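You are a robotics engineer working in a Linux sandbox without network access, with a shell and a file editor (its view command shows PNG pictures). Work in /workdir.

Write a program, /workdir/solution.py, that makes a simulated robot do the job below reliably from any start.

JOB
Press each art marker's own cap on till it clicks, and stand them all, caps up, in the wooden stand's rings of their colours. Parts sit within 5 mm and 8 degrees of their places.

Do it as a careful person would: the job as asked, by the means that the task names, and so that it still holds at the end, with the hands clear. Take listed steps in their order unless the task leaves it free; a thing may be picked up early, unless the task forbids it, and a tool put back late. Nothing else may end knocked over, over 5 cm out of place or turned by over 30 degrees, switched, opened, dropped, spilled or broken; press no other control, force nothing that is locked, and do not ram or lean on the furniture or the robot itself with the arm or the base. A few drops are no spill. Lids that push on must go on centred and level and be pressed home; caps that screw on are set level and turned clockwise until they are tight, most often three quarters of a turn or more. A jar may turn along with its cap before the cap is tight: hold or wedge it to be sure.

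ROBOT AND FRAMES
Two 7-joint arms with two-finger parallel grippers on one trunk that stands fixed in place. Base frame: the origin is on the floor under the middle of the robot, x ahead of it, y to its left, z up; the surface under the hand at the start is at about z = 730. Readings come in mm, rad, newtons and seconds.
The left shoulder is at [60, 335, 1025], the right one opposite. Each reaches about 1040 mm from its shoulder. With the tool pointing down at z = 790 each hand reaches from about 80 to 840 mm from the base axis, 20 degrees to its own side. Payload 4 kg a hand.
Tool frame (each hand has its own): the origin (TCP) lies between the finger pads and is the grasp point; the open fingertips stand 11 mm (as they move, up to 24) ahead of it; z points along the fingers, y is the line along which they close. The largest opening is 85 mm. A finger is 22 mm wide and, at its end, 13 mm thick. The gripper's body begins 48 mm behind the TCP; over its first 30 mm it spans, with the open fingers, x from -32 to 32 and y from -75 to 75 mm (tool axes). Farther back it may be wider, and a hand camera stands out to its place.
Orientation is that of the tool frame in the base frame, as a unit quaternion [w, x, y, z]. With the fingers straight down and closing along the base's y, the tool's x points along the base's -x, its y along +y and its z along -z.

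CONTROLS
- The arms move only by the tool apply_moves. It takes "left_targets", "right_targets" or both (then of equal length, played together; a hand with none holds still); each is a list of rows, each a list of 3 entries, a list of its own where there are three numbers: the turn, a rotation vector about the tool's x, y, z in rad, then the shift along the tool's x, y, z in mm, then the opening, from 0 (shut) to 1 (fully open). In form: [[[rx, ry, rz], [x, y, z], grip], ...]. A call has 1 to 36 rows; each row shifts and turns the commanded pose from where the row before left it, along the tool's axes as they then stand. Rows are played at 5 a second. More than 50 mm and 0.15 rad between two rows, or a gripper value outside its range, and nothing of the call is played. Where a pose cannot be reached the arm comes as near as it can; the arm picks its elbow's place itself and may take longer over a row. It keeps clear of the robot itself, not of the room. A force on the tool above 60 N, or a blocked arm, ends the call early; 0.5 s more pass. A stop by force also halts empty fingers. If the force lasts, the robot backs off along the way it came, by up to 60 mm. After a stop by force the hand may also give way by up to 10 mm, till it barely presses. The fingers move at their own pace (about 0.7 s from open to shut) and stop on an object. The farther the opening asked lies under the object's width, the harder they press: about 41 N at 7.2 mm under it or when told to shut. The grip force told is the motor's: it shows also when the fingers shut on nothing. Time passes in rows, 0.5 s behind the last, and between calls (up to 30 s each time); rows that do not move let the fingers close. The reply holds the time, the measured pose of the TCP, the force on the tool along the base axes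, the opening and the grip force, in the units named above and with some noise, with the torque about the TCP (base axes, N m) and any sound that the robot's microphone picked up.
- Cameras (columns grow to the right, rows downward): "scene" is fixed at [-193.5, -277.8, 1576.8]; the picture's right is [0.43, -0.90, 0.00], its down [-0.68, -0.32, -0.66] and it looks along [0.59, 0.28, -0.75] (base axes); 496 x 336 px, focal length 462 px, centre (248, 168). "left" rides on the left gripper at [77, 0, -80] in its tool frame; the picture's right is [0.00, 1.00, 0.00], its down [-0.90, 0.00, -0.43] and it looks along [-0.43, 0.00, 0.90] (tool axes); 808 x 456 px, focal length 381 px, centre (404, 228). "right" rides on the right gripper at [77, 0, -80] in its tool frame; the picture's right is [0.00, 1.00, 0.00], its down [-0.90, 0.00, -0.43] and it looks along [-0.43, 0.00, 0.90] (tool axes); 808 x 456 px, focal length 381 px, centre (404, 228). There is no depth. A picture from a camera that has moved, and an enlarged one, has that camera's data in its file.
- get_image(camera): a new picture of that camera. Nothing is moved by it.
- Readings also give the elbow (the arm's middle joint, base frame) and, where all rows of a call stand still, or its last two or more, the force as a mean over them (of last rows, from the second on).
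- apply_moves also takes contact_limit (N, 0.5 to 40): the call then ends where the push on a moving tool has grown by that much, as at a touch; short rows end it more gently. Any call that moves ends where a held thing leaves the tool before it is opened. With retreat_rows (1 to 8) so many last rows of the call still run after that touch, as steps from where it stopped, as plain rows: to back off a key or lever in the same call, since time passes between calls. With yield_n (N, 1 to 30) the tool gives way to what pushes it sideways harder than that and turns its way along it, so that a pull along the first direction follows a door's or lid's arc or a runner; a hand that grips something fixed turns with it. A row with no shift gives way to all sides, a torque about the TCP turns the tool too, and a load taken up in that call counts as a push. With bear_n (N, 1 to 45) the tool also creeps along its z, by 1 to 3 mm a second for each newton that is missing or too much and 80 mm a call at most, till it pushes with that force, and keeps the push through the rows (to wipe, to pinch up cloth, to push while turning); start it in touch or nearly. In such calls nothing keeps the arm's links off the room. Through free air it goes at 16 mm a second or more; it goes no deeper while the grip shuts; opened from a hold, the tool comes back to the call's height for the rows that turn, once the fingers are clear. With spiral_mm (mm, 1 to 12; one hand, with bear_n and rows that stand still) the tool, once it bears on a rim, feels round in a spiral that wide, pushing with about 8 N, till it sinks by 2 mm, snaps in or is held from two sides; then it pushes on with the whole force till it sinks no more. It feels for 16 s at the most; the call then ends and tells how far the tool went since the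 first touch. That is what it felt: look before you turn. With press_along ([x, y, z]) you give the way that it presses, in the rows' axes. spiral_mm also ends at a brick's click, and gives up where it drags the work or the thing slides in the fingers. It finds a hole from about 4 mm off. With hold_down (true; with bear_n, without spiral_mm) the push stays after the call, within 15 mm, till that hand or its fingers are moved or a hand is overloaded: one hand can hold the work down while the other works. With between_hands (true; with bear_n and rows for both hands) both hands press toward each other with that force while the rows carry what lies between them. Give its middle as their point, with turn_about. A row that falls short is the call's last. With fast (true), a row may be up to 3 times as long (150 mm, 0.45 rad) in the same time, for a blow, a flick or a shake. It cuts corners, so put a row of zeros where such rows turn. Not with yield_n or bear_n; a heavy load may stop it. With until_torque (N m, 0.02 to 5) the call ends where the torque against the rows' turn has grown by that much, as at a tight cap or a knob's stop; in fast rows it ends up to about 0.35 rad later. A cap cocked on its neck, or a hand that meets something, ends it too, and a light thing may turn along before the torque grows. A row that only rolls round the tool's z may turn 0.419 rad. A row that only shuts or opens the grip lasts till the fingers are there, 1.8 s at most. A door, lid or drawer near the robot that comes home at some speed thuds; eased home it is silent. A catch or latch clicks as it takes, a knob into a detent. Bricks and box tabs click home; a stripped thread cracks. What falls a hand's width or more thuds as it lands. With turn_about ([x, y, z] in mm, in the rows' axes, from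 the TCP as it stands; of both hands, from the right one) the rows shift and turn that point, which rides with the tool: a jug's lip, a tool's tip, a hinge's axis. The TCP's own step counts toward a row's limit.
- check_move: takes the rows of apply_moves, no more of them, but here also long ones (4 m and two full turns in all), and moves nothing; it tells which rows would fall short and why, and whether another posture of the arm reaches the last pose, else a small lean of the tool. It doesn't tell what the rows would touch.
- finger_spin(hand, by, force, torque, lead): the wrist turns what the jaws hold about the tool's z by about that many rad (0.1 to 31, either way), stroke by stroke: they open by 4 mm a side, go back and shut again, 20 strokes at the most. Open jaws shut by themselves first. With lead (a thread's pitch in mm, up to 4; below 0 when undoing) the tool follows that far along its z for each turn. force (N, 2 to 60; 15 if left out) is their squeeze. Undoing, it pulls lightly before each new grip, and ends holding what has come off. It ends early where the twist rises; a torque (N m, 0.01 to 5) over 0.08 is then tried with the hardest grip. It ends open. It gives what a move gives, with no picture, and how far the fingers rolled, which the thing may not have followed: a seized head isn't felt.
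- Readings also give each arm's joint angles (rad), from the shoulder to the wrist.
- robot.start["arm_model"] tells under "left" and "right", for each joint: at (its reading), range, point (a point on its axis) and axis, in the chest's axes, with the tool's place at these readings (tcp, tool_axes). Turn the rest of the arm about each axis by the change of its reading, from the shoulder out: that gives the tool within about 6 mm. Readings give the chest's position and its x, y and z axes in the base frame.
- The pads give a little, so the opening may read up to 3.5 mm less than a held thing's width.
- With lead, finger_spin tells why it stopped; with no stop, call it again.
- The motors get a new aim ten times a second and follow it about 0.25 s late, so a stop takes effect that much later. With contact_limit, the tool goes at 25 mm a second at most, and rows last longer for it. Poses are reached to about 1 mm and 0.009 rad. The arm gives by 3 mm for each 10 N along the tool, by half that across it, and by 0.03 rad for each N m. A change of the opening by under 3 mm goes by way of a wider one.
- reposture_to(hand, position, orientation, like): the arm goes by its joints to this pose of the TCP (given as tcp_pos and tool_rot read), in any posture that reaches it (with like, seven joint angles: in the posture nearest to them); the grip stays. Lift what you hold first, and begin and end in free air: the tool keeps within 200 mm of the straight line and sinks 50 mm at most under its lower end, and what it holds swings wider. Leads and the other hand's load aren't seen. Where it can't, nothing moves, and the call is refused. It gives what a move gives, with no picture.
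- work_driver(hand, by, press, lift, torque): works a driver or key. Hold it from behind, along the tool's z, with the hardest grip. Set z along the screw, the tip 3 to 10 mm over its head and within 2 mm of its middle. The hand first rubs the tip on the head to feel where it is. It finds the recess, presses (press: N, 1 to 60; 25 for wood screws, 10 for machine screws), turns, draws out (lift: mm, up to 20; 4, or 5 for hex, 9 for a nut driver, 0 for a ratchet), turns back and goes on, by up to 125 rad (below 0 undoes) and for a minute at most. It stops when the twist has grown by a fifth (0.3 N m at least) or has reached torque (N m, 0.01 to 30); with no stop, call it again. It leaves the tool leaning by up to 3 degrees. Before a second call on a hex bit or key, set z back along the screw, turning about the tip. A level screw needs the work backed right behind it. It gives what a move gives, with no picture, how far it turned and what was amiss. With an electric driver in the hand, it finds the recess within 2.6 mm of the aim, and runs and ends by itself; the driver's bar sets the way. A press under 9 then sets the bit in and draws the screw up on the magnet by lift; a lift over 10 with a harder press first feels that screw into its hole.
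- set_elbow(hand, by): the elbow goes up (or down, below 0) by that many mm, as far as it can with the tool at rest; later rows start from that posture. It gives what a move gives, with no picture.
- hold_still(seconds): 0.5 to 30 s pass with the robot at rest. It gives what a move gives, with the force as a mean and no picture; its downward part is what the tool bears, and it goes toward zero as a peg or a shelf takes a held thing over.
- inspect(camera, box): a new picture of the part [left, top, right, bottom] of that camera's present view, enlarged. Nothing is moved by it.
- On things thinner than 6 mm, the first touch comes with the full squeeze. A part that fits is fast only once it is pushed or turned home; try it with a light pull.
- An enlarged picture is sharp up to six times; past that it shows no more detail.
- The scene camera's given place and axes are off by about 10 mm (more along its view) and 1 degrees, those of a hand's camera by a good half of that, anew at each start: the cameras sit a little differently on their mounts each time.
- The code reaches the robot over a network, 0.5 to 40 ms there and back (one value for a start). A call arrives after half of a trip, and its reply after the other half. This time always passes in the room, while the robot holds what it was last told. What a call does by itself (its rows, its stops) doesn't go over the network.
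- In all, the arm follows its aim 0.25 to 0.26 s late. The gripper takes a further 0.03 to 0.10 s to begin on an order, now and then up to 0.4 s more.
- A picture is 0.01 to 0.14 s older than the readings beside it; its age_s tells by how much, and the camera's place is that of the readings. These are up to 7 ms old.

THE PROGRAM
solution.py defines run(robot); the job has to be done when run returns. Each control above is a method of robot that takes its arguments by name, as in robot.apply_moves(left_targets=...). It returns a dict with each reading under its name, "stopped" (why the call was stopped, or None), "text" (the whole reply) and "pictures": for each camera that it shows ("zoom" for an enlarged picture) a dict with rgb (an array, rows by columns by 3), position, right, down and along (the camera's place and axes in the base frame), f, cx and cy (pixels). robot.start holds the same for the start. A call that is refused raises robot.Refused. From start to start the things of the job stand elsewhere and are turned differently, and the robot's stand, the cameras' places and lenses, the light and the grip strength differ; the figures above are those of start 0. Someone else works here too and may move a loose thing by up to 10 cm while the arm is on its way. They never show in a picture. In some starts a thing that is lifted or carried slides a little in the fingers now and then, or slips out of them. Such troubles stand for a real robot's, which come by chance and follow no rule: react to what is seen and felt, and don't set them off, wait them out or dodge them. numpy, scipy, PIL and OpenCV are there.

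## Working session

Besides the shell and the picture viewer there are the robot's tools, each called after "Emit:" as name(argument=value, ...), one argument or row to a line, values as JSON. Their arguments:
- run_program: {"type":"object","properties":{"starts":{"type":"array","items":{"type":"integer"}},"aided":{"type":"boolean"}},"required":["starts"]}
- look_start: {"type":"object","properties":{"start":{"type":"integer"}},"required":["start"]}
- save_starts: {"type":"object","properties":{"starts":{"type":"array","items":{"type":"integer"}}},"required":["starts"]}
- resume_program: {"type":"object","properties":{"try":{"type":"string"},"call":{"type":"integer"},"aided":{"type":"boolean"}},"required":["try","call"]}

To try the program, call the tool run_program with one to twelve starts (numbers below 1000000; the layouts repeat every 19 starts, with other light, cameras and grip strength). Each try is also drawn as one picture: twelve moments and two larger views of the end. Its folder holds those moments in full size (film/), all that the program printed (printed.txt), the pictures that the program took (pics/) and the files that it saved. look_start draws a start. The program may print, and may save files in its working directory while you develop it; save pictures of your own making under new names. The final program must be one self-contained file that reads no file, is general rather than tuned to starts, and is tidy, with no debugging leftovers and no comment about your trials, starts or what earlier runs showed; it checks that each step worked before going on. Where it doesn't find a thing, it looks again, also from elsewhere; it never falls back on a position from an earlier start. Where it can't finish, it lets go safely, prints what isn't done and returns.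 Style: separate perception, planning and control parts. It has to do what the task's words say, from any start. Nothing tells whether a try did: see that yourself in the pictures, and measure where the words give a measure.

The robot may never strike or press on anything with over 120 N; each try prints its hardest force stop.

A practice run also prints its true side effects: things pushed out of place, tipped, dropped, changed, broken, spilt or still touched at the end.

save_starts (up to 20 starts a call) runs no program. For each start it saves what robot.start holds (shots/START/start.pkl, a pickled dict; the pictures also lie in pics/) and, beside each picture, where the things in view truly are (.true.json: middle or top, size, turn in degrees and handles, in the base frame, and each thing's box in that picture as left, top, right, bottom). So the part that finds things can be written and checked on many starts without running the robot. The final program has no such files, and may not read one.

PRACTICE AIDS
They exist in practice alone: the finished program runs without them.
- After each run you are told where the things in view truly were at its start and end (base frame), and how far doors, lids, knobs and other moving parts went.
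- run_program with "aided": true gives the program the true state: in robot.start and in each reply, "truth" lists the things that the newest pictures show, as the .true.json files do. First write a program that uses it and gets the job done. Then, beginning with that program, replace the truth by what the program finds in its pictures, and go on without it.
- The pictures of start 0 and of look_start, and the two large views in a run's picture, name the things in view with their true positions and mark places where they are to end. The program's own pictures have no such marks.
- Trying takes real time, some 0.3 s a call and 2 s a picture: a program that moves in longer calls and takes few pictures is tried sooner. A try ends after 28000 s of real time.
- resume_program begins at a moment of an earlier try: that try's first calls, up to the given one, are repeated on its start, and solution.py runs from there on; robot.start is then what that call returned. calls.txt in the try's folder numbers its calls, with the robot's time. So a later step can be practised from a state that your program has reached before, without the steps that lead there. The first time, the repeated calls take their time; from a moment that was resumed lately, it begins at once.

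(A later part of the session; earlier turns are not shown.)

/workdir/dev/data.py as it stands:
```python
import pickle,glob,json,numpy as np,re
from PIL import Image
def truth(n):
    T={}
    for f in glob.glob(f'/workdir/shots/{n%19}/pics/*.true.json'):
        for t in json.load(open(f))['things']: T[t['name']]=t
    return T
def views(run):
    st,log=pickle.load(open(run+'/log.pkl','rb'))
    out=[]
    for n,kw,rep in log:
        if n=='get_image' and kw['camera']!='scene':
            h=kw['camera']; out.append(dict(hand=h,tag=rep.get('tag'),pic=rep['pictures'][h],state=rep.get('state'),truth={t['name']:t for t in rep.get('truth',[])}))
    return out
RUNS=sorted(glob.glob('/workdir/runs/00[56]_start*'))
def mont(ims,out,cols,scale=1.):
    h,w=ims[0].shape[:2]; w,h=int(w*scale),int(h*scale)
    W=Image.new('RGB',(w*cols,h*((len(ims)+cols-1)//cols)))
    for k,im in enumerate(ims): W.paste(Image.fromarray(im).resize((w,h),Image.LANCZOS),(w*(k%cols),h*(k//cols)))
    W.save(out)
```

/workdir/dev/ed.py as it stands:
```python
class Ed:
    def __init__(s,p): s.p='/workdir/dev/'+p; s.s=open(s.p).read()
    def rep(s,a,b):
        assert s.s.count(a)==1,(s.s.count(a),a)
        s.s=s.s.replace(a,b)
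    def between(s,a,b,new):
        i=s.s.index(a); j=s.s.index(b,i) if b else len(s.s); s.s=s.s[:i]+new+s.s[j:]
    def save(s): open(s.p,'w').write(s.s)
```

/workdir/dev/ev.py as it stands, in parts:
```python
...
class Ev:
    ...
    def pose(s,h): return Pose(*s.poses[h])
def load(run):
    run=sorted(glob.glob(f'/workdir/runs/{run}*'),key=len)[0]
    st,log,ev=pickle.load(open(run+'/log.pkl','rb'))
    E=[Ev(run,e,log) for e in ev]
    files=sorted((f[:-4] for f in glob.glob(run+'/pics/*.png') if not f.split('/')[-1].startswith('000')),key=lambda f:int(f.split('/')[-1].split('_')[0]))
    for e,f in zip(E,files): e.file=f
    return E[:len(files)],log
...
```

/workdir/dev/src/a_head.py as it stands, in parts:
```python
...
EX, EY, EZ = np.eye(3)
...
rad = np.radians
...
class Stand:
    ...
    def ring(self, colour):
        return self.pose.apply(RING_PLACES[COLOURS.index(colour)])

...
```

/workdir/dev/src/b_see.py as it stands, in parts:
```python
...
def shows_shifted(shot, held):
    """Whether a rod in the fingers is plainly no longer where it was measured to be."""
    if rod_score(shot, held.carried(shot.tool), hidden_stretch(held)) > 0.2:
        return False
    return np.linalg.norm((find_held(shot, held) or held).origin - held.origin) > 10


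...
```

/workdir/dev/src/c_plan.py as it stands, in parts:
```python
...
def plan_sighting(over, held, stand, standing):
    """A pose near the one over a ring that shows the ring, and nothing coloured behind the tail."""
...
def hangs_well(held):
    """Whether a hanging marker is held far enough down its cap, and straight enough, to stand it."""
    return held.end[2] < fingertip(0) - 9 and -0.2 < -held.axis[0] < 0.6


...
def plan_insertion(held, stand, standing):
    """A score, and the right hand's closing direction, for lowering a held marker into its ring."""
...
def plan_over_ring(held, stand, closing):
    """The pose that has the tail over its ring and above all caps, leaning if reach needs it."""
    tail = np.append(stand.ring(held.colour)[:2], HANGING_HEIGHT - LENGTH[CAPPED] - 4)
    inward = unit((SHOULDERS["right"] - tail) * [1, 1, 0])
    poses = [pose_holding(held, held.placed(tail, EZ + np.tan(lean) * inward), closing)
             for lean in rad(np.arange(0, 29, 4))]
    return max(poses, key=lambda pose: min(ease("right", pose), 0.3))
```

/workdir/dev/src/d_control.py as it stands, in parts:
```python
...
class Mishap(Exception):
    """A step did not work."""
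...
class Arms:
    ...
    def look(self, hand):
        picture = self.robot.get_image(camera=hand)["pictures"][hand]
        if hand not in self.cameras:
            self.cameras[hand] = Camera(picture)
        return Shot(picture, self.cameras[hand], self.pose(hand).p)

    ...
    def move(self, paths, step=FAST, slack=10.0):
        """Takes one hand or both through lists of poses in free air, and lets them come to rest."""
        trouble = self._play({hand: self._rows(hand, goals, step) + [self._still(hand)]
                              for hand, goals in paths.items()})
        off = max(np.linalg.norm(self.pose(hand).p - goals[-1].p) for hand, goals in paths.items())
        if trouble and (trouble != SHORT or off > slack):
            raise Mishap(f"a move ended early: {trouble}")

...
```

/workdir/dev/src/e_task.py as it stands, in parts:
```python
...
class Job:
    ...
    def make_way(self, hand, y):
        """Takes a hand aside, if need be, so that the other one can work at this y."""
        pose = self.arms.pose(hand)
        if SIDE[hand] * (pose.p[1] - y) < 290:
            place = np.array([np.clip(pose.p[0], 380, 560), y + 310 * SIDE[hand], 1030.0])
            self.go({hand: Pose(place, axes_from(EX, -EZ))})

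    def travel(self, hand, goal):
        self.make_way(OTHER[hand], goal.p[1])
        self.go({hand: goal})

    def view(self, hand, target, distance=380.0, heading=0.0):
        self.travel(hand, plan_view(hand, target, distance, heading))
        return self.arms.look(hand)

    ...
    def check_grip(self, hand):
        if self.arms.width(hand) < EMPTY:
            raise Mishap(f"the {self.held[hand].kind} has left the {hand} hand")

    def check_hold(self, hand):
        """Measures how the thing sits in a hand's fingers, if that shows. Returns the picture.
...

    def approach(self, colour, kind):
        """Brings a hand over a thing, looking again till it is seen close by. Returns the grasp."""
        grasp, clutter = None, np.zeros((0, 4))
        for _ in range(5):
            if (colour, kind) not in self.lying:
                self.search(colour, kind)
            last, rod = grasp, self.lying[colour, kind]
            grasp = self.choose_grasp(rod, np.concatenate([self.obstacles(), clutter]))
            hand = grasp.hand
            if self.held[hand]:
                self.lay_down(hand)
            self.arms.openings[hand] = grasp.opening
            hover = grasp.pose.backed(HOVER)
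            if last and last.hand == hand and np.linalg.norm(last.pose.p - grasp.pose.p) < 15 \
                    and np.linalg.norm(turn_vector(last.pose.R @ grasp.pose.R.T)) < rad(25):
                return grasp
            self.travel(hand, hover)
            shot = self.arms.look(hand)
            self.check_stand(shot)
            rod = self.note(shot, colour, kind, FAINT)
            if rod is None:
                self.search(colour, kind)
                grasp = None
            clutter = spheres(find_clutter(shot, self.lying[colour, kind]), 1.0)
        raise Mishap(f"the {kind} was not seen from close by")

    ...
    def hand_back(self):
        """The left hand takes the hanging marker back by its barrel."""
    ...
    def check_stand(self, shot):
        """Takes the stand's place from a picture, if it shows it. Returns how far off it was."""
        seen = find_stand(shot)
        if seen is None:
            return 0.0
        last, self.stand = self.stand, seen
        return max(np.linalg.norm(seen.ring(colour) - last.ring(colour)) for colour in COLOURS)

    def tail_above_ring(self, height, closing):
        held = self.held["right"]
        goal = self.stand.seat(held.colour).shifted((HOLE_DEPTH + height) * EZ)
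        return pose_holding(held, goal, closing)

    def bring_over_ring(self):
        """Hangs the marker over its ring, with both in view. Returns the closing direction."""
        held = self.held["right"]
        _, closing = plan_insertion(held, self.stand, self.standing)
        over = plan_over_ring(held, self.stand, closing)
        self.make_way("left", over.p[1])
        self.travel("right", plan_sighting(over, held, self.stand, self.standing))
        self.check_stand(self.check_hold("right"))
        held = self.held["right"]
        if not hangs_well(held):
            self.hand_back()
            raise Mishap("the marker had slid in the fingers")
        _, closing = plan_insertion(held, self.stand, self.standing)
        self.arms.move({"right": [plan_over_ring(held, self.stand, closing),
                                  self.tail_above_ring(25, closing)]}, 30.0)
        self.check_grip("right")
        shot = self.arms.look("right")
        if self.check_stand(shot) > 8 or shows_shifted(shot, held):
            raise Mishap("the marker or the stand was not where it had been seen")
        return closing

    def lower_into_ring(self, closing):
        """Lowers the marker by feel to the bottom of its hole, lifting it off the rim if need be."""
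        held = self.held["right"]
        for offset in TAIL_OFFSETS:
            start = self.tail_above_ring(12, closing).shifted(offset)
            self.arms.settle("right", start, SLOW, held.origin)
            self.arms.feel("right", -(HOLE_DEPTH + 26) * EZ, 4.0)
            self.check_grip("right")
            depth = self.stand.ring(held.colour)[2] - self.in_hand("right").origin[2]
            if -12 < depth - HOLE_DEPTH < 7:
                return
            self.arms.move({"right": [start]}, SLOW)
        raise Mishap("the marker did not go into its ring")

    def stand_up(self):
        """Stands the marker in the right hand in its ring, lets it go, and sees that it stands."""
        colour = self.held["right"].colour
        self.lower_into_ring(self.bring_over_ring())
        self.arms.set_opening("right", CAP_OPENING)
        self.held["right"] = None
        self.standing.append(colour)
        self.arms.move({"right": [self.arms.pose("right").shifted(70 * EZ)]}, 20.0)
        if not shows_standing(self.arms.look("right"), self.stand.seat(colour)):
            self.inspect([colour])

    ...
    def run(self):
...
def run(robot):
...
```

View /workdir/dev/m.png

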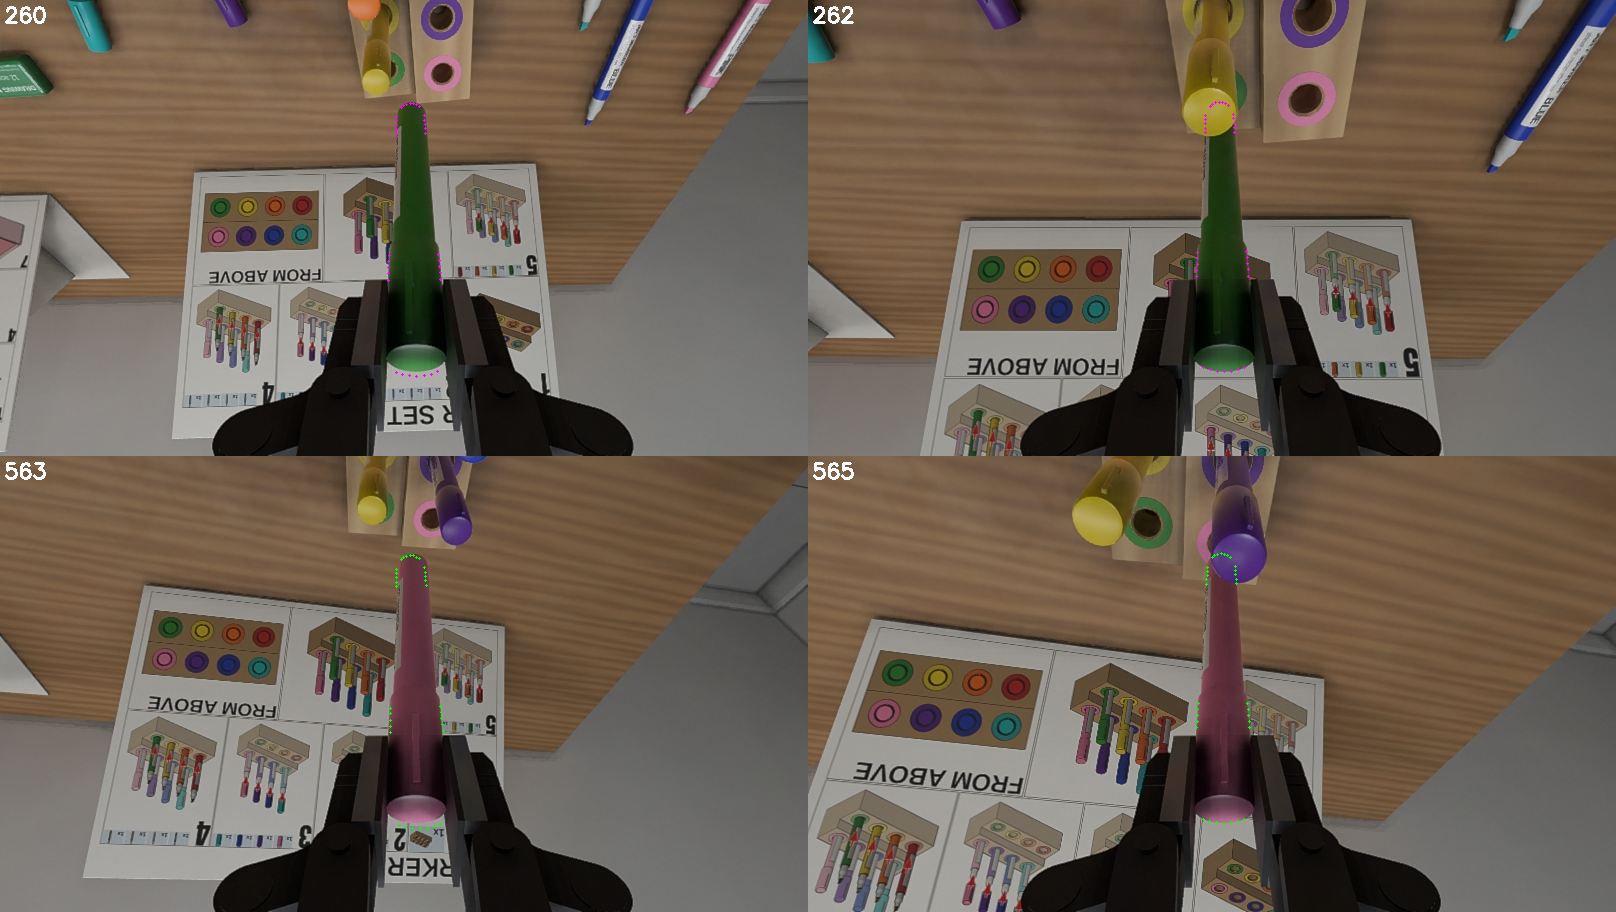

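```bash
cd /workdir/dev; python - <<'E'
from ed import Ed
e=Ed('src/e_task.py')
e.between("    def bring_over_ring(self):","    def lower_into_ring",'''    def bring_over_ring(self):
        """Measures marker and stand, and hangs it over its ring. Returns the closing direction."""
        held = self.held["right"]
        _, closing = plan_insertion(held, self.stand, self.standing)
        over = plan_over_ring(held, self.stand, closing)
        self.make_way("left", over.p[1])
        self.travel("right", plan_sighting(over, held, self.stand, self.standing))
        self.check_stand(self.check_hold("right"))
        held = self.held["right"]
        if not hangs_well(held):
            self.hand_back()
            raise Mishap("the marker hung badly in the fingers")
        _, closing = plan_insertion(held, self.stand, self.standing)
        self.arms.move({"right": [plan_over_ring(held, self.stand, closing),
                                  self.tail_above_ring(25, closing)]}, 30.0)
        self.check_grip("right")
        return closing

''')
e.rep('''        raise Mishap("the marker did not go into its ring")
''','''        self.check_stand(self.view("left", self.stand.pose.p + 50 * EZ, 330.0, rad(-90)))
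        raise Mishap("the marker did not go into its ring")
''')
e.rep('''        self.lower_into_ring(self.bring_over_ring())
''','''        closing = self.bring_over_ring()
        shot = self.arms.look("right")
        if self.check_stand(shot) > 8 or shows_shifted(shot, self.held["right"]):
            closing = self.bring_over_ring()
        self.lower_into_ring(closing)
''')
e.save()
from ev import *
E,log=load('013_start23'); ims=[]
for i,e in enumerate(E):
    if e.where[-1] in('approach','grip') or 'search' in e.where:
        if 150<e.call<420 or 0:
            pass
import subprocess
print(subprocess.run("grep -E 'MISHAP|> search|> fetch' ../runs/013_start23/trace.txt | cut -c1-70 | grep -B6 -A3 -E 'close by|no longer' | head -50",shell=True,capture_output=True,text=True).stdout)
E
```

```text
[43] > fetch red cap t=76 sw 36 28
[92] > fetch orange marker t=162 sw 28 52
[106] > fetch orange cap t=181 sw 28 32
[157] > fetch yellow marker t=268 sw 28 57
[169] > fetch yellow cap t=287 sw 32 26
[222] > fetch green marker t=378 sw 29 54
[231] MISHAP fetch the marker was no longer in its place
[231] > fetch green marker t=391 sw 37 28
[234] > search green marker t=394 sw 38 28
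[240] > search green marker t=400 sw 36 28
[246] > search green marker t=406 sw 35 28
[252] > search green marker t=412 sw 35 28
[274] > search green marker t=435 sw 33 35
[294] MISHAP fetch the marker was not seen from close by
[294] > fetch green marker t=455 sw 45 36
[297] > search green marker t=459 sw 39 36
[319] > search green marker t=482 sw 35 35
[342] > search green marker t=506 sw 40 37
[364] > search green marker t=530 sw 35 36
[370] > search green marker t=536 sw 35 36
[389] MISHAP fetch the marker was not seen from close by
[389] > fetch green marker t=555 sw 40 36
[392] > search green marker t=559 sw 33 37
[398] > search green marker t=565 sw 33 37
```

```bash
cd /workdir; ls; ls dev dev/src runs | head -150; wc -l dev/src/*
```

```text
__pycache__
dev
pics
runs
shots
solution.py
start0
dev:
ba.pkl
ba.py
ba2.py
ba3.py
ba4.pkl
ba4.py
base.py
base2.py
build.py
collect.py
colstat.py
data.py
devtail.py
ed.py
ev.py
f1.out
f2.out
fake.py
force.py
hands0.png
hands1.png
iksim.py
kin.py
lib.py
m.png
m2.png
mate_search.py
mont.py
moved.py
ms2.py
o1
o2
post.py
ringpts.pkl
scenes0.png
scenes1.png
slides.py
slips.py
src
src_ctx3
src_ctx4
t1.out
t1.py
t10.py
t11.py
t12.py
t13.py
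t14.py
t15.py
t16.py
t17.out
t17.py
t18.py
t19.py
t1b.out
t2.py
t20.py
t21.py
t22.py
t23.py
t24.py
t25.py
t26.py
t3.py
t4.py
t5.py
t6.py
t7.py
t8.py
t9.py
tr.sh

dev/src:
a_head.py
b_see.py
c_plan.py
d_control.py
e_task.py

runs:
002_start7
003_start0
004_start0
005_start0
005_start6
006_start10
006_start13
006_start17
006_start3
006_start4
007_start0
008_start0
009_start0
009_start13
009_start6
010_start1
010_start16
010_start18
010_start19
011_start11
011_start12
011_start2
011_start5
011_start8
011_start9
012_start11
012_start14
012_start15
012_start20
012_start7
012_start9
013_start21
013_start22
013_start23
013_start24
013_start25
013_start26
013_start27
013_start28
013_start29
013_start30
013_start31
013_start32
  188 dev/src/a_head.py
  586 dev/src/b_see.py
  331 dev/src/c_plan.py
  124 dev/src/d_control.py
  469 dev/src/e_task.py
 1698 total
```

```bash
cd /workdir/dev; cat src/a_head.py src/b_see.py
```

```text
"""Cap eight art markers and stand them in the rings of their colours.

For each colour the left hand takes the marker and the right hand its cap. The cap is pressed on
in the air till it clicks, the right hand takes the marker over by the end of its cap, and lowers
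it into its ring. Lengths are in mm and angles in rad, in the base frame unless said otherwise.
"""
from dataclasses import dataclass
from functools import cached_property

import cv2
import numpy as np
from scipy.optimize import least_squares
from scipy.spatial import KDTree
from scipy.spatial.transform import Rotation

# ======================================================================================
# The things and the robot
# ======================================================================================

COLOURS = ("red", "orange", "yellow", "green", "teal", "blue", "purple", "pink")
MARKER, CAP, CAPPED = "marker", "cap", "capped marker"
LENGTH = {MARKER: 134.0, CAP: 42.0, CAPPED: 142.0}
BARREL_LENGTH, BARREL_RADIUS, CAP_RADIUS = 100.0, 7.6, 8.9
RADIUS = {MARKER: BARREL_RADIUS, CAP: CAP_RADIUS, CAPPED: CAP_RADIUS}

TABLE = 730.0
LYING_HEIGHT = {MARKER: TABLE + BARREL_RADIUS, CAP: TABLE + CAP_RADIUS, CAPPED: TABLE + 8.3}
STAND_HALF = (92.0, 48.0)
TIER_HEIGHTS = (44.0, 62.0)
RING_PITCH, RING_RADIUS, RING_INNER = 44.0, 15.9, 10.3
HOLE_DEPTH = 36.0

HANDS = ("left", "right")
SIDE = {"left": 1.0, "right": -1.0}
OTHER = {"left": "right", "right": "left"}
FULL_OPENING = 85.0
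CAMERA_PLACE = np.array([77.0, 0.0, -80.0])
CAMERA_AXES = np.array([[0.0, -0.9026, -0.4305], [1.0, 0.0, 0.0], [0.0, -0.4305, 0.9026]])

# ======================================================================================
# Geometry
# ======================================================================================

EX, EY, EZ = np.eye(3)
DOWN = np.diag([-1.0, 1.0, -1.0])
rad = np.radians


def turn(vector):
    return Rotation.from_rotvec(vector).as_matrix()


def turn_vector(matrix):
    return Rotation.from_matrix(matrix).as_rotvec()


def unit(vector):
    vector = np.asarray(vector, float)
    return vector / np.maximum(np.linalg.norm(vector, axis=-1, keepdims=True), 1e-12)


def level(heading):
    """The horizontal unit vector, or vectors, of a heading."""
    return np.stack([np.cos(heading), np.sin(heading), np.zeros_like(heading)], axis=-1)


def heading_of(vector):
    return float(np.arctan2(vector[1], vector[0]))


def wrap(angle):
    return (angle + np.pi) % (2 * np.pi) - np.pi


def axes_from(x, z):
    """The axes whose x is given and whose z lies nearest to the given one."""
    x = unit(x)
    y = unit(np.cross(z, x))
    return np.stack(np.broadcast_arrays(x, y, np.cross(x, y)), axis=-1)


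def combinations(*choices):
    """Every combination of the choices, as one array for each."""
    return [values.ravel() for values in np.meshgrid(*choices, indexing="ij")]


def turns(axis, angles):
    return turn(np.multiply.outer(angles, axis))


@dataclass
class Pose:
    """A position and axes, or arrays of them from which one is to be chosen."""
    p: np.ndarray
    R: np.ndarray

    def __getitem__(self, index):
        return Pose(self.p[index], self.R[index])

    def apply(self, points):
        return points @ self.R.T + self.p

    def inverse(self):
        return Pose(-self.R.T @ self.p, self.R.T)

    def shifted(self, shift):
        return Pose(self.p + shift, self.R)

    def backed(self, distance):
        return self.shifted(-distance * self.R[..., 2])

    def raised_to(self, height):
        return self.shifted(max(height - self.p[2], 0.0) * EZ)

    def backed_to(self, height):
        return self.backed(max(height - self.p[2], 0.0) / max(-self.R[2, 2], 0.5))


@dataclass
class Rod:
    """A marker from its tail toward its nib, or a cap from its closed end toward its mouth."""
    colour: str
    kind: str
    origin: np.ndarray
    axis: np.ndarray

    def at(self, distance):
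        return self.origin + np.multiply.outer(distance, self.axis)

    @property
    def end(self):
        return self.at(LENGTH[self.kind])

    @property
    def middle(self):
        return self.at(LENGTH[self.kind] / 2)

    @property
    def hangs(self):
        """Of a rod in a tool's frame: whether it points away along the fingers."""
        return self.axis[2] < -0.7

    def placed(self, origin, axis):
        return Rod(self.colour, self.kind, origin, unit(axis))

    def carried(self, pose):
        return self.placed(pose.apply(self.origin), pose.R @ self.axis)

    def shifted(self, shift):
        return self.placed(self.origin + shift, self.axis)

    def reversed(self):
        return self.placed(self.end, -self.axis)

    def laid(self):
        """The rod as it comes to lie on the table below."""
        axis = level(heading_of(self.axis))
        middle = np.append(self.middle[:2], LYING_HEIGHT[self.kind])
        return self.placed(middle - LENGTH[self.kind] / 2 * axis, axis)

    def distance_to(self, points):
        stations = np.clip((points - self.origin) @ self.axis, 0.0, LENGTH[self.kind])
        return np.linalg.norm(points - self.at(stations), axis=-1)


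@dataclass
class Stand:
    """The stand's middle on the table and its heading. The first four colours are the low tier."""
    x: float
    y: float
    heading: float

    @property
    def pose(self):
        return Pose(np.array([self.x, self.y, TABLE]), turn(self.heading * EZ))

    def ring(self, colour):
        return self.pose.apply(RING_PLACES[COLOURS.index(colour)])

    def seat(self, colour):
        """The capped marker as it is to stand in the end."""
        return Rod(colour, CAPPED, self.ring(colour) - HOLE_DEPTH * EZ, EZ)


RING_PLACES = np.array([[(k - 1.5) * RING_PITCH, (tier - 0.5) * STAND_HALF[1], TIER_HEIGHTS[tier]]
                        for tier in (0, 1) for k in range(4)])


# ======================================================================================
# Perception
# ======================================================================================

WOOD, GREY, DARK, UNSEEN = range(len(COLOURS), len(COLOURS) + 4)
# How an edge shows: its class ends there, or gloss may hide that class, or it is darker inside.
PLAIN, GLOSSY, HOLLOW = range(3)
# Log ratios of red and blue to green, less those of the table: the colours, wood, grey, and the
# colours again as they show on the paler rings and on upright markers, which mirror the table.
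CHROMAS = np.array([[0.88, 0.18], [0.40, -0.66], [-0.12, -0.95], [-0.80, -0.40], [-1.10, 0.28],
                    [-0.48, 0.98], [0.20, 0.98], [0.22, 0.45], [0.02, -0.02], [-0.25, 0.28],
                    [0.66, 0.15], [0.37, -0.37], [-0.12, -0.73], [-0.55, -0.38], [-0.75, 0.21],
                    [-0.14, 0.68], [0.17, 0.74], [0.30, 0.50]], np.float32)


def chroma(rgb):
    logs = np.log(rgb + 8.0)
    return logs[..., [0, 2]] - logs[..., [1]]


def table_chroma(rgb):
    """The table's colour in a picture that shows wood and grey things: the camera's colour cast."""
    samples = chroma(cv2.blur(rgb, (5, 5))[::4, ::4].astype(np.float32)).reshape(-1, 2)

    def near(centre, radius):
        return samples[np.linalg.norm(samples - centre, axis=1) < radius]

    centres = np.column_stack(combinations(np.arange(-0.1, 0.7, 0.04), np.arange(-0.7, 0.1, 0.04)))
    centre = max(centres, key=lambda c: len(near(c, 0.08)) * len(near(c + CHROMAS[GREY], 0.1)) ** 0.5)
    for radius in (0.12, 0.08):
        centre = np.median(near(centre, radius), axis=0)
    return centre


def sample(image, pixels):
    pixels = pixels.astype(np.float32)
    return cv2.remap(image, pixels[..., 0], pixels[..., 1], cv2.INTER_LINEAR,
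                     borderMode=cv2.BORDER_REPLICATE)


class Camera:
    """What has been learnt of a hand's camera: its colour cast and how it is off on its mount."""

    def __init__(self, picture):
        self.cast = table_chroma(picture["rgb"])
        self.turn, self.shift = np.eye(3), np.zeros(3)

    def set_mount(self, errors):
        self.turn, self.shift = turn(errors[:3]), errors[3:]


class Shot:
    """A picture of a hand's camera, with each pixel sorted into a colour class."""

    def __init__(self, picture, camera, tcp):
        self.camera = camera
        self.focal = picture["f"]
        self.centre = np.array([picture["cx"], picture["cy"]]) - 0.5
        self.axes = axes_from(picture["right"], picture["along"])
        tool_axes = axes_from(self.axes @ CAMERA_AXES[0], self.axes @ CAMERA_AXES[2])
        self.tool = Pose(np.asarray(tcp, float), tool_axes)
        self.rgb = picture["rgb"].astype(np.float32)
        self.size = np.array(self.rgb.shape[1::-1])
        smooth = cv2.GaussianBlur(self.rgb, (0, 0), 0.8)
        self.value = smooth.max(axis=2)
        tint = chroma(smooth) - camera.cast
        self.classes = (tint @ CHROMAS.T - (CHROMAS ** 2).sum(axis=1) / 2).argmax(axis=2) % DARK
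        wood = self.value[self.classes == WOOD]
        daylight = np.median(wood) if wood.size > 5000 else np.median(self.value)
        self.classes[(self.classes >= WOOD) & (self.value < 0.35 * daylight)] = DARK
        self.classes[(self.classes == GREY) & (self.value < 0.62 * daylight)] = DARK
        slope = np.linalg.norm(np.concatenate(np.gradient(smooth, axis=(0, 1)), axis=2), axis=2)
        self.sharpness = cv2.dilate((slope / (0.08 * daylight)).clip(0, 1) ** 2, np.ones((7, 7)))

    @property
    def eye(self):
        return self.tool.apply(CAMERA_PLACE) + self.axes @ self.camera.shift

    def project(self, points):
        seen = (points - self.eye) @ (self.axes @ self.camera.turn)
        return self.centre + self.focal * seen[..., :2] / np.maximum(seen[..., 2:], 1.0)

    def on_plane(self, pixel, height):
        ray = self.axes @ self.camera.turn @ np.append((pixel - self.centre) / self.focal, 1.0)
        return self.eye + ray * (height - self.eye[2]) / min(ray[2], -0.1)

    def _look_up(self, image, points, outside):
        pixels = np.rint(self.project(points)).astype(int)
        inside = ((pixels >= 0) & (pixels < self.size)).all(axis=-1)
        pixels = np.clip(pixels, 0, self.size - 1)
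        return np.where(inside, image[pixels[..., 1], pixels[..., 0]], outside)

    def classes_at(self, points):
        return self._look_up(self.classes, points, UNSEEN)

    def sharpness_at(self, points):
        return self._look_up(self.sharpness, points, 0.8)

    @cached_property
    def on_table(self):
        """Which pixels show the table or what is on it, unlike drawings on a white card."""
        plain = cv2.morphologyEx((self.classes > WOOD).astype(np.uint8), cv2.MORPH_OPEN,
                                 np.ones((3, 3), np.uint8))
        _, regions, stats, _ = cv2.connectedComponentsWithStats(1 - plain, connectivity=4)
        return (plain == 0) & (stats[regions, cv2.CC_STAT_AREA] > 0.08 * plain.size)

    def patches(self, colour, height, least_area, most_area):
        """The middles of the patches of a colour on the table, on the plane of the given height."""
        mask = ((self.classes == COLOURS.index(colour)) & self.on_table).astype(np.uint8)
        mask = cv2.morphologyEx(mask, cv2.MORPH_OPEN, np.ones((2, 2), np.uint8))
        _, _, stats, middles = cv2.connectedComponentsWithStats(mask)
        found = []
        for pixels, middle in zip(stats[1:, cv2.CC_STAT_AREA], middles[1:]):
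            point = self.on_plane(middle, height)
            area = pixels * (np.linalg.norm(point - self.eye) / self.focal) ** 2
            if pixels >= 12 and least_area < area < most_area:
                found.append((area, point))
        return [point for _, point in sorted(found, key=lambda entry: -entry[0])]

    def edges(self, outline, reach):
        """Where the picture shows an outline: edge pixels, their normals, and which are valid."""
        pixels = self.project(outline.points)
        along = self.project(outline.points + 0.1 * outline.tangents) - pixels
        normals = unit(along[:, ::-1] * [1, -1])
        outward = self.project(outline.points + 0.1 * outline.outwards) - pixels
        normals *= np.where((normals * outward).sum(axis=1) < 0, -1, 1)[:, None]
        steps = np.arange(-np.ceil(reach) - 3, np.ceil(reach) + 3.1, 0.5)
        lines = pixels[:, None] + steps[None, :, None] * normals[:, None]
        spots = np.clip(np.rint(lines).astype(int), 0, self.size - 1)
        classes = self.classes[spots[..., 1], spots[..., 0]]
        colours = sample(self.rgb, lines)
        slope = np.linalg.norm(colours[:, 2:] - colours[:, :-2], axis=2)

        def flanks(values):
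            """The means of some values just inside and just outside each step."""
            return (np.mean([np.roll(values, way * k, axis=1)[:, 6:-6] for k in (2, 3, 4, 5)], axis=0)
                    for way in (1, -1))

        within, beyond = flanks(classes == outline.fills)
        shade, light = flanks(colours.max(axis=2))
        contrast = np.select([outline.cues == GLOSSY, outline.cues == HOLLOW],
                             [(0.8 + 0.2 * within - beyond) * (slope[:, 5:-5] > 6),
                              light > 1.15 * shade + 2], within - beyond)
        nearness = 1 - 0.3 * np.abs(steps[6:-6]) / reach
        best = (contrast.clip(0) ** 2 * np.sqrt(slope[:, 5:-5]) * nearness).argmax(axis=1)
        rows, window = np.arange(len(pixels)), np.arange(-3, 4)
        peak = slope[rows[:, None], best[:, None] + 5 + window]
        peak = (peak - 0.5 * peak.max(axis=1, keepdims=True)).clip(0)
        offsets = steps[best + 6] + 0.5 * (peak @ window) / (peak.sum(axis=1) + 1e-6)
        found = pixels + offsets[:, None] * normals
        valid = (contrast[rows, best] > 0.6) & ((found > 4) & (found < self.size - 5)).all(axis=1)
        return found, normals, valid


@dataclass
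class Outline:
    """Points on a thing's rim as a camera sees it, each with the class inside it and its cue."""
    points: np.ndarray
    tangents: np.ndarray
    outwards: np.ndarray
    fills: np.ndarray
    cues: np.ndarray

    @staticmethod
    def join(pieces):
        return Outline(*(np.concatenate([np.broadcast_to(piece[k], (len(piece[0]), width))
                                         for piece in pieces])
                         for k, width in enumerate((3, 3, 3, 1, 1))))


def fit_outlines(model, spreads, reaches, start=0.0):
    """Finds the deviations, of the given spreads, that lay model(deviations) onto the edges seen.

    The model gives pairs of a shot and an outline. Blur may shift all edges a little outward.
    """
    spreads = np.append(spreads, 0.5)
    scaled = np.append(start / spreads[:-1], 0.0)
    for reach in reaches:
        seen = [shot.edges(outline, reach) for shot, outline in model((scaled * spreads)[:-1])]

        def residuals(values):
            *change, blur = values * spreads
            miss = blur + np.concatenate([
                ((shot.project(outline.points) - found) * normals).sum(axis=1)[valid]
                for (shot, outline), (found, normals, valid) in zip(model(np.array(change)), seen)])
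< truncated lines 374-465 >
...mount(np.zeros(6))
    start = np.append(np.zeros(3), rough_mount(shots))
    camera.set_mount(start)
    sights = [(shot, find_stand(shot)) for shot in shots]
    sights = [(shot, stand) for shot, stand in sights if stand]
    first = sights[0][1] if sights else None
    sights = [shot for shot, stand in sights
              if np.hypot(stand.x - first.x, stand.y - first.y) < 14
              and abs(wrap(stand.heading - first.heading)) < rad(4)]

    def model(change):
        camera.set_mount(start + change[:6])
        pairs = [(shot, pad_outline(shot.tool)) for shot in shots]
        if sights:
            rings = stand_outline(Stand(first.x + change[6], first.y + change[7],
                                        first.heading + change[8]))
            rings.points = rings.points + change[9] * EZ
            pairs += [(shot, rings) for shot in sights]
        return pairs

    change = fit_outlines(model, [0.007] * 3 + [3] * 3 + [10, 10, 0.1, 3], (10, 6, 3, 3))
    camera.set_mount(start + change[:6])
    agreements = []
    for shot in shots:
        rims = pad_outline(shot.tool)
        found, _, valid = shot.edges(rims, 3)
        near = np.linalg.norm(found - shot.project(rims.points), axis=1) < 1.2
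        agreements.append(np.mean(valid & near))
    return max(agreements) > 0.65


# ---- Markers and caps ----

OWN = -1
CLEAR, FAIR, FAINT = 0.8, 0.65, 0.5
CLIP_STATION = 115
BARREL = (-9, 88)
# Stretches that a rod shows whichever way its label is turned: from, to, radius and class.
STRETCHES = {
    MARKER: [(2, 20, BARREL_RADIUS, OWN), (89.5, 98.5, BARREL_RADIUS, OWN), (102, 112, 6.4, GREY),
             (118, 124, 4.1, GREY)],
    CAP: [(2, 20, CAP_RADIUS, OWN), (23, 40, CAP_RADIUS, OWN)],
    CAPPED: [(2, 20, BARREL_RADIUS, OWN), (102, 113, CAP_RADIUS, OWN),
             (CLIP_STATION, 138, CAP_RADIUS, OWN)]}
# Where its own colour ends: station, direction, radius, the radius of what comes next, and cue.
RIMS = {MARKER: [(0, -1, 7.0, 0, PLAIN), (BARREL_LENGTH, 1, 7.3, 6.4, PLAIN),
                 (126, -1, 2.2, 3.8, PLAIN)],
        CAP: [(0, -1, 8.5, 0, GLOSSY), (LENGTH[CAP], 1, 8.9, 0, PLAIN)],
        CAPPED: [(0, -1, 7.0, 0, PLAIN), (LENGTH[CAPPED], 1, 8.5, 0, GLOSSY)]}
MOUTH_RADIUS = 6.9


def facing_frame(origins, axes, eye):
    """For rods: the directions across them toward the eye and sideways, and the eye's distance."""
    toward = eye - origins
    toward = toward - (toward * axes).sum(axis=-1, keepdims=True) * axes
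    return unit(toward), np.cross(axes, unit(toward)), np.linalg.norm(toward, axis=-1)


def rod_outline(rod, eye, swell=0.0):
    """A rod's sides and rims as seen from the eye. Its sides may seem wider by the swell."""
    own = COLOURS.index(rod.colour)
    near, aside, distance = facing_frame(rod.origin, rod.axis, eye)
    pieces = []
    for first, last, radius, fill in STRETCHES[rod.kind]:
        if (rod.kind, first) == (CAPPED, CLIP_STATION):
            continue
        limb = np.arccos(min(radius / distance, 1.0))
        for side in (-1, 1):
            outward = np.cos(limb) * near + side * np.sin(limb) * aside
            pieces.append((rod.at(np.linspace(first, last, 5)) + (radius + swell) * outward, rod.axis,
                           outward, own if fill == OWN else fill, PLAIN))
    angles = np.linspace(-0.8, 0.8, 7)[:, None]
    spokes = np.cos(angles) * near + np.sin(angles) * aside
    tangents = np.cross(rod.axis, spokes)
    for station, direction, radius, next_radius, cue in RIMS[rod.kind]:
        centre = rod.at(station)
        if direction * (eye - centre) @ rod.axis > 0:
            radius = next_radius or -radius
        pieces.append((centre + radius * spokes, tangents, direction * rod.axis, own, cue))
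    if rod.kind == CAP:
        shows = distance < 150 and unit(eye - rod.end) @ rod.axis > 0.15
        pieces.append((rod.end + MOUTH_RADIUS * spokes, tangents, spokes, UNSEEN,
                       HOLLOW if shows else PLAIN))
    return Outline.join(pieces)


def hidden_stretch(held):
    """The stretch (from, to) of a held rod that its hand's camera may not see."""
    return (-9, 22) if held.kind == CAP else (112, 141) if held.hangs else BARREL


def rod_scores(shot, colour, kind, origins, axes, hidden=None):
    """How well rods with these origins and axes match the picture; 1 is a full match.

    A rod with a hidden stretch is in the air, and need not show there, nor be wholly in the
    picture. Any other lies on the table, with little but the table round it.
    """
    near, aside, _ = facing_frame(origins, axes, shot.eye)
    own, grey, dark = np.eye(UNSEEN + 1)[[COLOURS.index(colour), GREY, DARK]]
    grey += 0.85 * dark if hidden else 0.0
    around = (1 - own) * np.where(np.arange(UNSEEN + 1) < WOOD, 1.0 if hidden else 0.65, 1.0)

    def share(worths, stations, sideways, toward):
        """The mean worth of the classes at some probes, laid out in each rod's frame."""
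        stations, sideways = combinations(stations, sideways)
        points = ((origins + np.reshape(toward, (-1, 1)) * near)[:, None]
                  + stations[:, None] * axes[:, None] + sideways[:, None] * aside[:, None])
        worths = np.append(worths[:UNSEEN], 0.8 if hidden else 0.0)
        excused = 0.6 * ((hidden[0] < stations) & (stations < hidden[1])) if hidden else 0.0
        return np.maximum(worths[shot.classes_at(points)], excused).mean(axis=1)

    score = np.ones(len(origins))
    for first, last, girth, fill in STRETCHES[kind]:
        stations = np.linspace(first + 1, last - 1, 3)
        inside = share(own if fill == OWN else grey, stations, np.array([-0.7, 0, 0.7]) * girth,
                       0.7 * girth)
        score *= 0.15 + 0.85 * inside
        if fill == OWN:
            for side in (-1, 1):
                score *= 0.6 + 0.4 * share(around, stations, [side * (girth + 2.5)], 0.0)
    for station, direction, girth, next_radius, _ in RIMS[kind]:
        if next_radius:
            continue
        centres = origins + station * axes
        faces = direction * ((shot.eye - centres) * axes).sum(axis=1) > 0
        score *= 0.4 + 0.6 * share(around, [station + 3 * direction], (-2, 2),
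                                   np.where(faces, -girth - 1, girth + 1))
        if hidden and not hidden[0] < station < hidden[1]:
            circles = centres[:, None] + girth * (CIRCLE[:, :1] * near[:, None]
                                                  + CIRCLE[:, 1:2] * aside[:, None])
            sharpness = shot.sharpness_at(circles)
            near_arc, far_arc = (sharpness[:, np.arange(-3, 4) + k].mean(axis=1) for k in (0, 10))
            score *= np.where(faces, (0.6 + 0.4 * near_arc) * (0.2 + 0.8 * far_arc ** 2),
                              0.2 + 0.8 * near_arc ** 2)
    if kind == MARKER:
        score *= 0.6 + 0.4 * share(own, (128, 130), (0,), 1.0)
        score *= 0.3 + 0.7 * share(around, (123, 130), (-6, 6), 0.0)
    if kind != CAP:
        score *= 0.4 + 0.6 * share(own + grey, np.arange(26, 87, 12), (-2.5, 2.5), BARREL_RADIUS)
    return score


def rod_score(shot, rod, hidden=None):
    return rod_scores(shot, rod.colour, rod.kind, rod.origin[None], rod.axis[None], hidden)[0]


def match_rod(shot, guess, hidden, pivot, shifts, tilts, trust=0.12):
    """A partly hidden rod near a guess, and how well it matches.

    Shifts (three) and tilts (two, about the pivot) are vectors as long as their likely errors.
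    """
    shifts, tilts = np.array(shifts), np.array(tilts)

    def moved(changes):
        R = turn(changes[..., 3:] @ tilts)
        return pivot + R @ (guess.origin - pivot) + changes[..., :3] @ shifts, R @ guess.axis

    def model(change):
        return [(shot, rod_outline(guess.placed(*moved(change[:5])), shot.eye, change[5]))]

    scatter, best = np.random.default_rng(0), np.zeros((1, 5))
    for spread in (1.3, 0.4, 0.15):
        tried = scatter.choice(best, 4000) + scatter.normal(0, spread, (4000, 5))
        tried = np.concatenate([best, tried])
        scores = rod_scores(shot, guess.colour, guess.kind, *moved(tried), hidden)
        best = tried[np.argsort(-scores * np.exp(-trust * (tried ** 2).sum(axis=1)))[:40]]
    scale = shot.focal / guess.distance_to(shot.eye)
    change = fit_outlines(model, [1] * 5 + [0.5], (max(2 * scale, 4), max(scale, 3), 3),
                          np.append(best[0], 0))
    rod = guess.placed(*moved(change[:5]))
    return rod, rod_score(shot, rod, hidden)


def refine_lying(shot, rod):
    def moved(change):
        axis = level(heading_of(rod.axis) + change[2])
        middle = rod.middle + np.append(change[:2], 0.0)
        return rod.placed(middle - LENGTH[rod.kind] / 2 * axis, axis)

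    scale = shot.focal / np.linalg.norm(rod.middle - shot.eye)
    change = fit_outlines(lambda change: [(shot, rod_outline(moved(change), shot.eye))],
                          (4, 4, 0.15), (max(3, 4 * scale), 3))
    return moved(change)


def find_lying(shot, colour, kind, stand, least_score):
    """The marker, cap or capped marker of a colour that lies on the table, or None.

    A cap's two ends are not told apart.
    """
    length = LENGTH[kind]
    if kind == CAP:
        sweep = combinations(rad(np.arange(0, 180, 10)), (-4, 0, 4), (-3, 0, 3))
    else:
        sweep = combinations(rad(np.arange(0, 360, 5)), np.arange(-60, 61, 6), (0,))
    nudges = combinations(rad(np.arange(-5, 5.1, 1.25)), (-4, -2, 0, 2, 4), np.arange(-3, 4))

    def best_of(middle, heading, changes):
        axes = level(heading + changes[0])
        middles = middle + changes[1][:, None] * axes + changes[2][:, None] * np.cross(EZ, axes)
        scores = rod_scores(shot, colour, kind, middles - length / 2 * axes, axes)
        k = scores.argmax()
        return scores[k], middles[k], heading + changes[0][k]

    ring = shot.on_plane(shot.project(stand.ring(colour)), LYING_HEIGHT[kind])
    matches = [best_of(*best_of(point, 0.0, sweep)[1:], nudges)
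               for point in shot.patches(colour, LYING_HEIGHT[kind], 150, 3500)[:7]
               if np.linalg.norm(point - ring) > RING_RADIUS + 3]
    score, middle, heading = max(matches, key=lambda match: match[0], default=(0, None, None))
    if score < least_score:
        return None
    axis = level(heading)
    return refine_lying(shot, Rod(colour, kind, middle - length / 2 * axis, axis))


def find_held(shot, guess):
    """A rod in the fingers of the hand that took the picture, in that tool's frame, or None.

    Where it doesn't show clearly at about its place, it may have slid or swung far.
    """
    axis = unit(guess.axis * [1, 0, 1])
    guess = guess.placed(guess.middle * [1, 0, 1] - LENGTH[guess.kind] / 2 * axis, axis)
    closing = shot.tool.R[:, 1]

    def match(rod, slide=6, sink=1.5, swing=0.09, trust=0.12):
        across = np.cross(rod.axis, closing)
        return match_rod(shot, rod, hidden_stretch(guess), shot.tool.apply(14 * EZ),
                         (slide * rod.axis, sink * across, 0.6 * closing),
                         (swing * closing, 0.008 * across), trust)

    seen, score = match(guess.carried(shot.tool))
    far, far_score = match(guess.carried(shot.tool), 10, 6, 0.22, 0.03)
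    if far_score > score:
        far, far_score = max((far, far_score), match(far), key=lambda found: found[1])
    if far_score > 1.3 * score:
        seen, score = far, far_score
    return seen.carried(shot.tool.inverse()) if score > 0.12 else None


def shows_shifted(shot, held):
    """Whether a rod in the fingers is plainly no longer where it was measured to be."""
    if rod_score(shot, held.carried(shot.tool), hidden_stretch(held)) > 0.2:
        return False
    return np.linalg.norm((find_held(shot, held) or held).origin - held.origin) > 10


def find_offered(shot, guess, closing):
    """A rod that the other hand holds out, its fingers closing this way, or None."""
    across = np.cross(guess.axis, closing)
    seen, score = match_rod(shot, guess, BARREL, guess.at(BARREL_LENGTH),
                            (3 * guess.axis, 4 * across, 1.9 * closing),
                            (0.06 * closing, 0.009 * across))
    return seen if score > 0.12 else None


def shows_lying(shot, rod):
    """Whether a picture from just above a rod shows it in its place."""
    along, aside = combinations((-2, 0, 2), (-1.5, 0, 1.5))
    origins = rod.at(along) + np.outer(aside, np.cross(EZ, rod.axis))
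    return rod_scores(shot, rod.colour, rod.kind, origins, np.tile(rod.axis, (len(origins), 1)),
                      None if rod.kind == CAP else BARREL).max() > 0.42


def shows_standing(shot, seat):
    """Whether a picture shows the top and the side of the cap of a marker that is in its seat."""
    near, aside, _ = facing_frame(seat.origin, seat.axis, shot.eye)
    spokes = CIRCLE[:, :1] * near + CIRCLE[:, 1:2] * aside
    top = seat.end + 0.6 * CAP_RADIUS * spokes[::2]
    side = seat.at(np.arange(104.0, 140.0, 7.0))[:, None] + CAP_RADIUS * spokes[[-2, 0, 2]]
    behind = seat.end + (CAP_RADIUS + 3.5) * spokes[5:16]
    leans = np.column_stack(combinations(np.arange(-5, 6), np.arange(-5, 6), [0]))[:, None]
    top, side, behind = ((shot.classes_at(probes.reshape(-1, 3) + leans)
                          == COLOURS.index(seat.colour)).mean(axis=1)
                         for probes in (top, side, behind))
    return (top * (0.3 + 0.7 * side) * (1 - behind)).max() > 0.6


def shows_mouth(shot, cap):
    """Whether the end of a cap that faces the camera is hollow."""
    end, outward = (cap.end, cap.axis) if (shot.eye - cap.middle) @ cap.axis > 0 else (
        cap.origin, -cap.axis)
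    spokes = CIRCLE @ np.roll(axes_from(outward, shot.eye - end), -1, axis=1).T
    middle, rim = (sample(shot.value, shot.project(end + radius * spokes)[None])
                   for radius in (3.5, CAP_RADIUS - 1.0))
    return np.median(middle) < 0.7 * np.median(rim)


def level_grid(middle, half, step):
    steps = np.arange(-half, half + 0.1, step)
    return middle + np.stack(np.meshgrid(steps, steps, [0.0]), axis=-1)[:, :, 0]


def find_clutter(shot, rod):
    """Points of the other things that lie on the table round a rod."""
    grid = level_grid(rod.middle, 110.0, 2.0)
    classes = shot.classes_at(grid)
    grey = (classes == GREY).astype(np.uint8)
    floor = cv2.dilate(cv2.erode(grey, np.ones((12, 12))), np.ones((22, 22)))
    filled = (classes < WOOD) | (grey > floor)
    filled &= rod.distance_to(grid) > RADIUS[rod.kind] + 5
    filled = cv2.morphologyEx(filled.astype(np.uint8), cv2.MORPH_OPEN, np.ones((3, 3)))
    return grid[filled > cv2.erode(filled, np.ones((3, 3)))]


def find_taken(shots, middle):
    """Points round a place at which none of the pictures shows the bare table."""
    grid = level_grid(middle, 280.0, 4.0)
    taken = np.all([shot.classes_at(grid) != WOOD for shot in shots], axis=0)
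    return grid[cv2.morphologyEx(taken.astype(np.uint8), cv2.MORPH_OPEN, np.ones((2, 2))) > 0]
```

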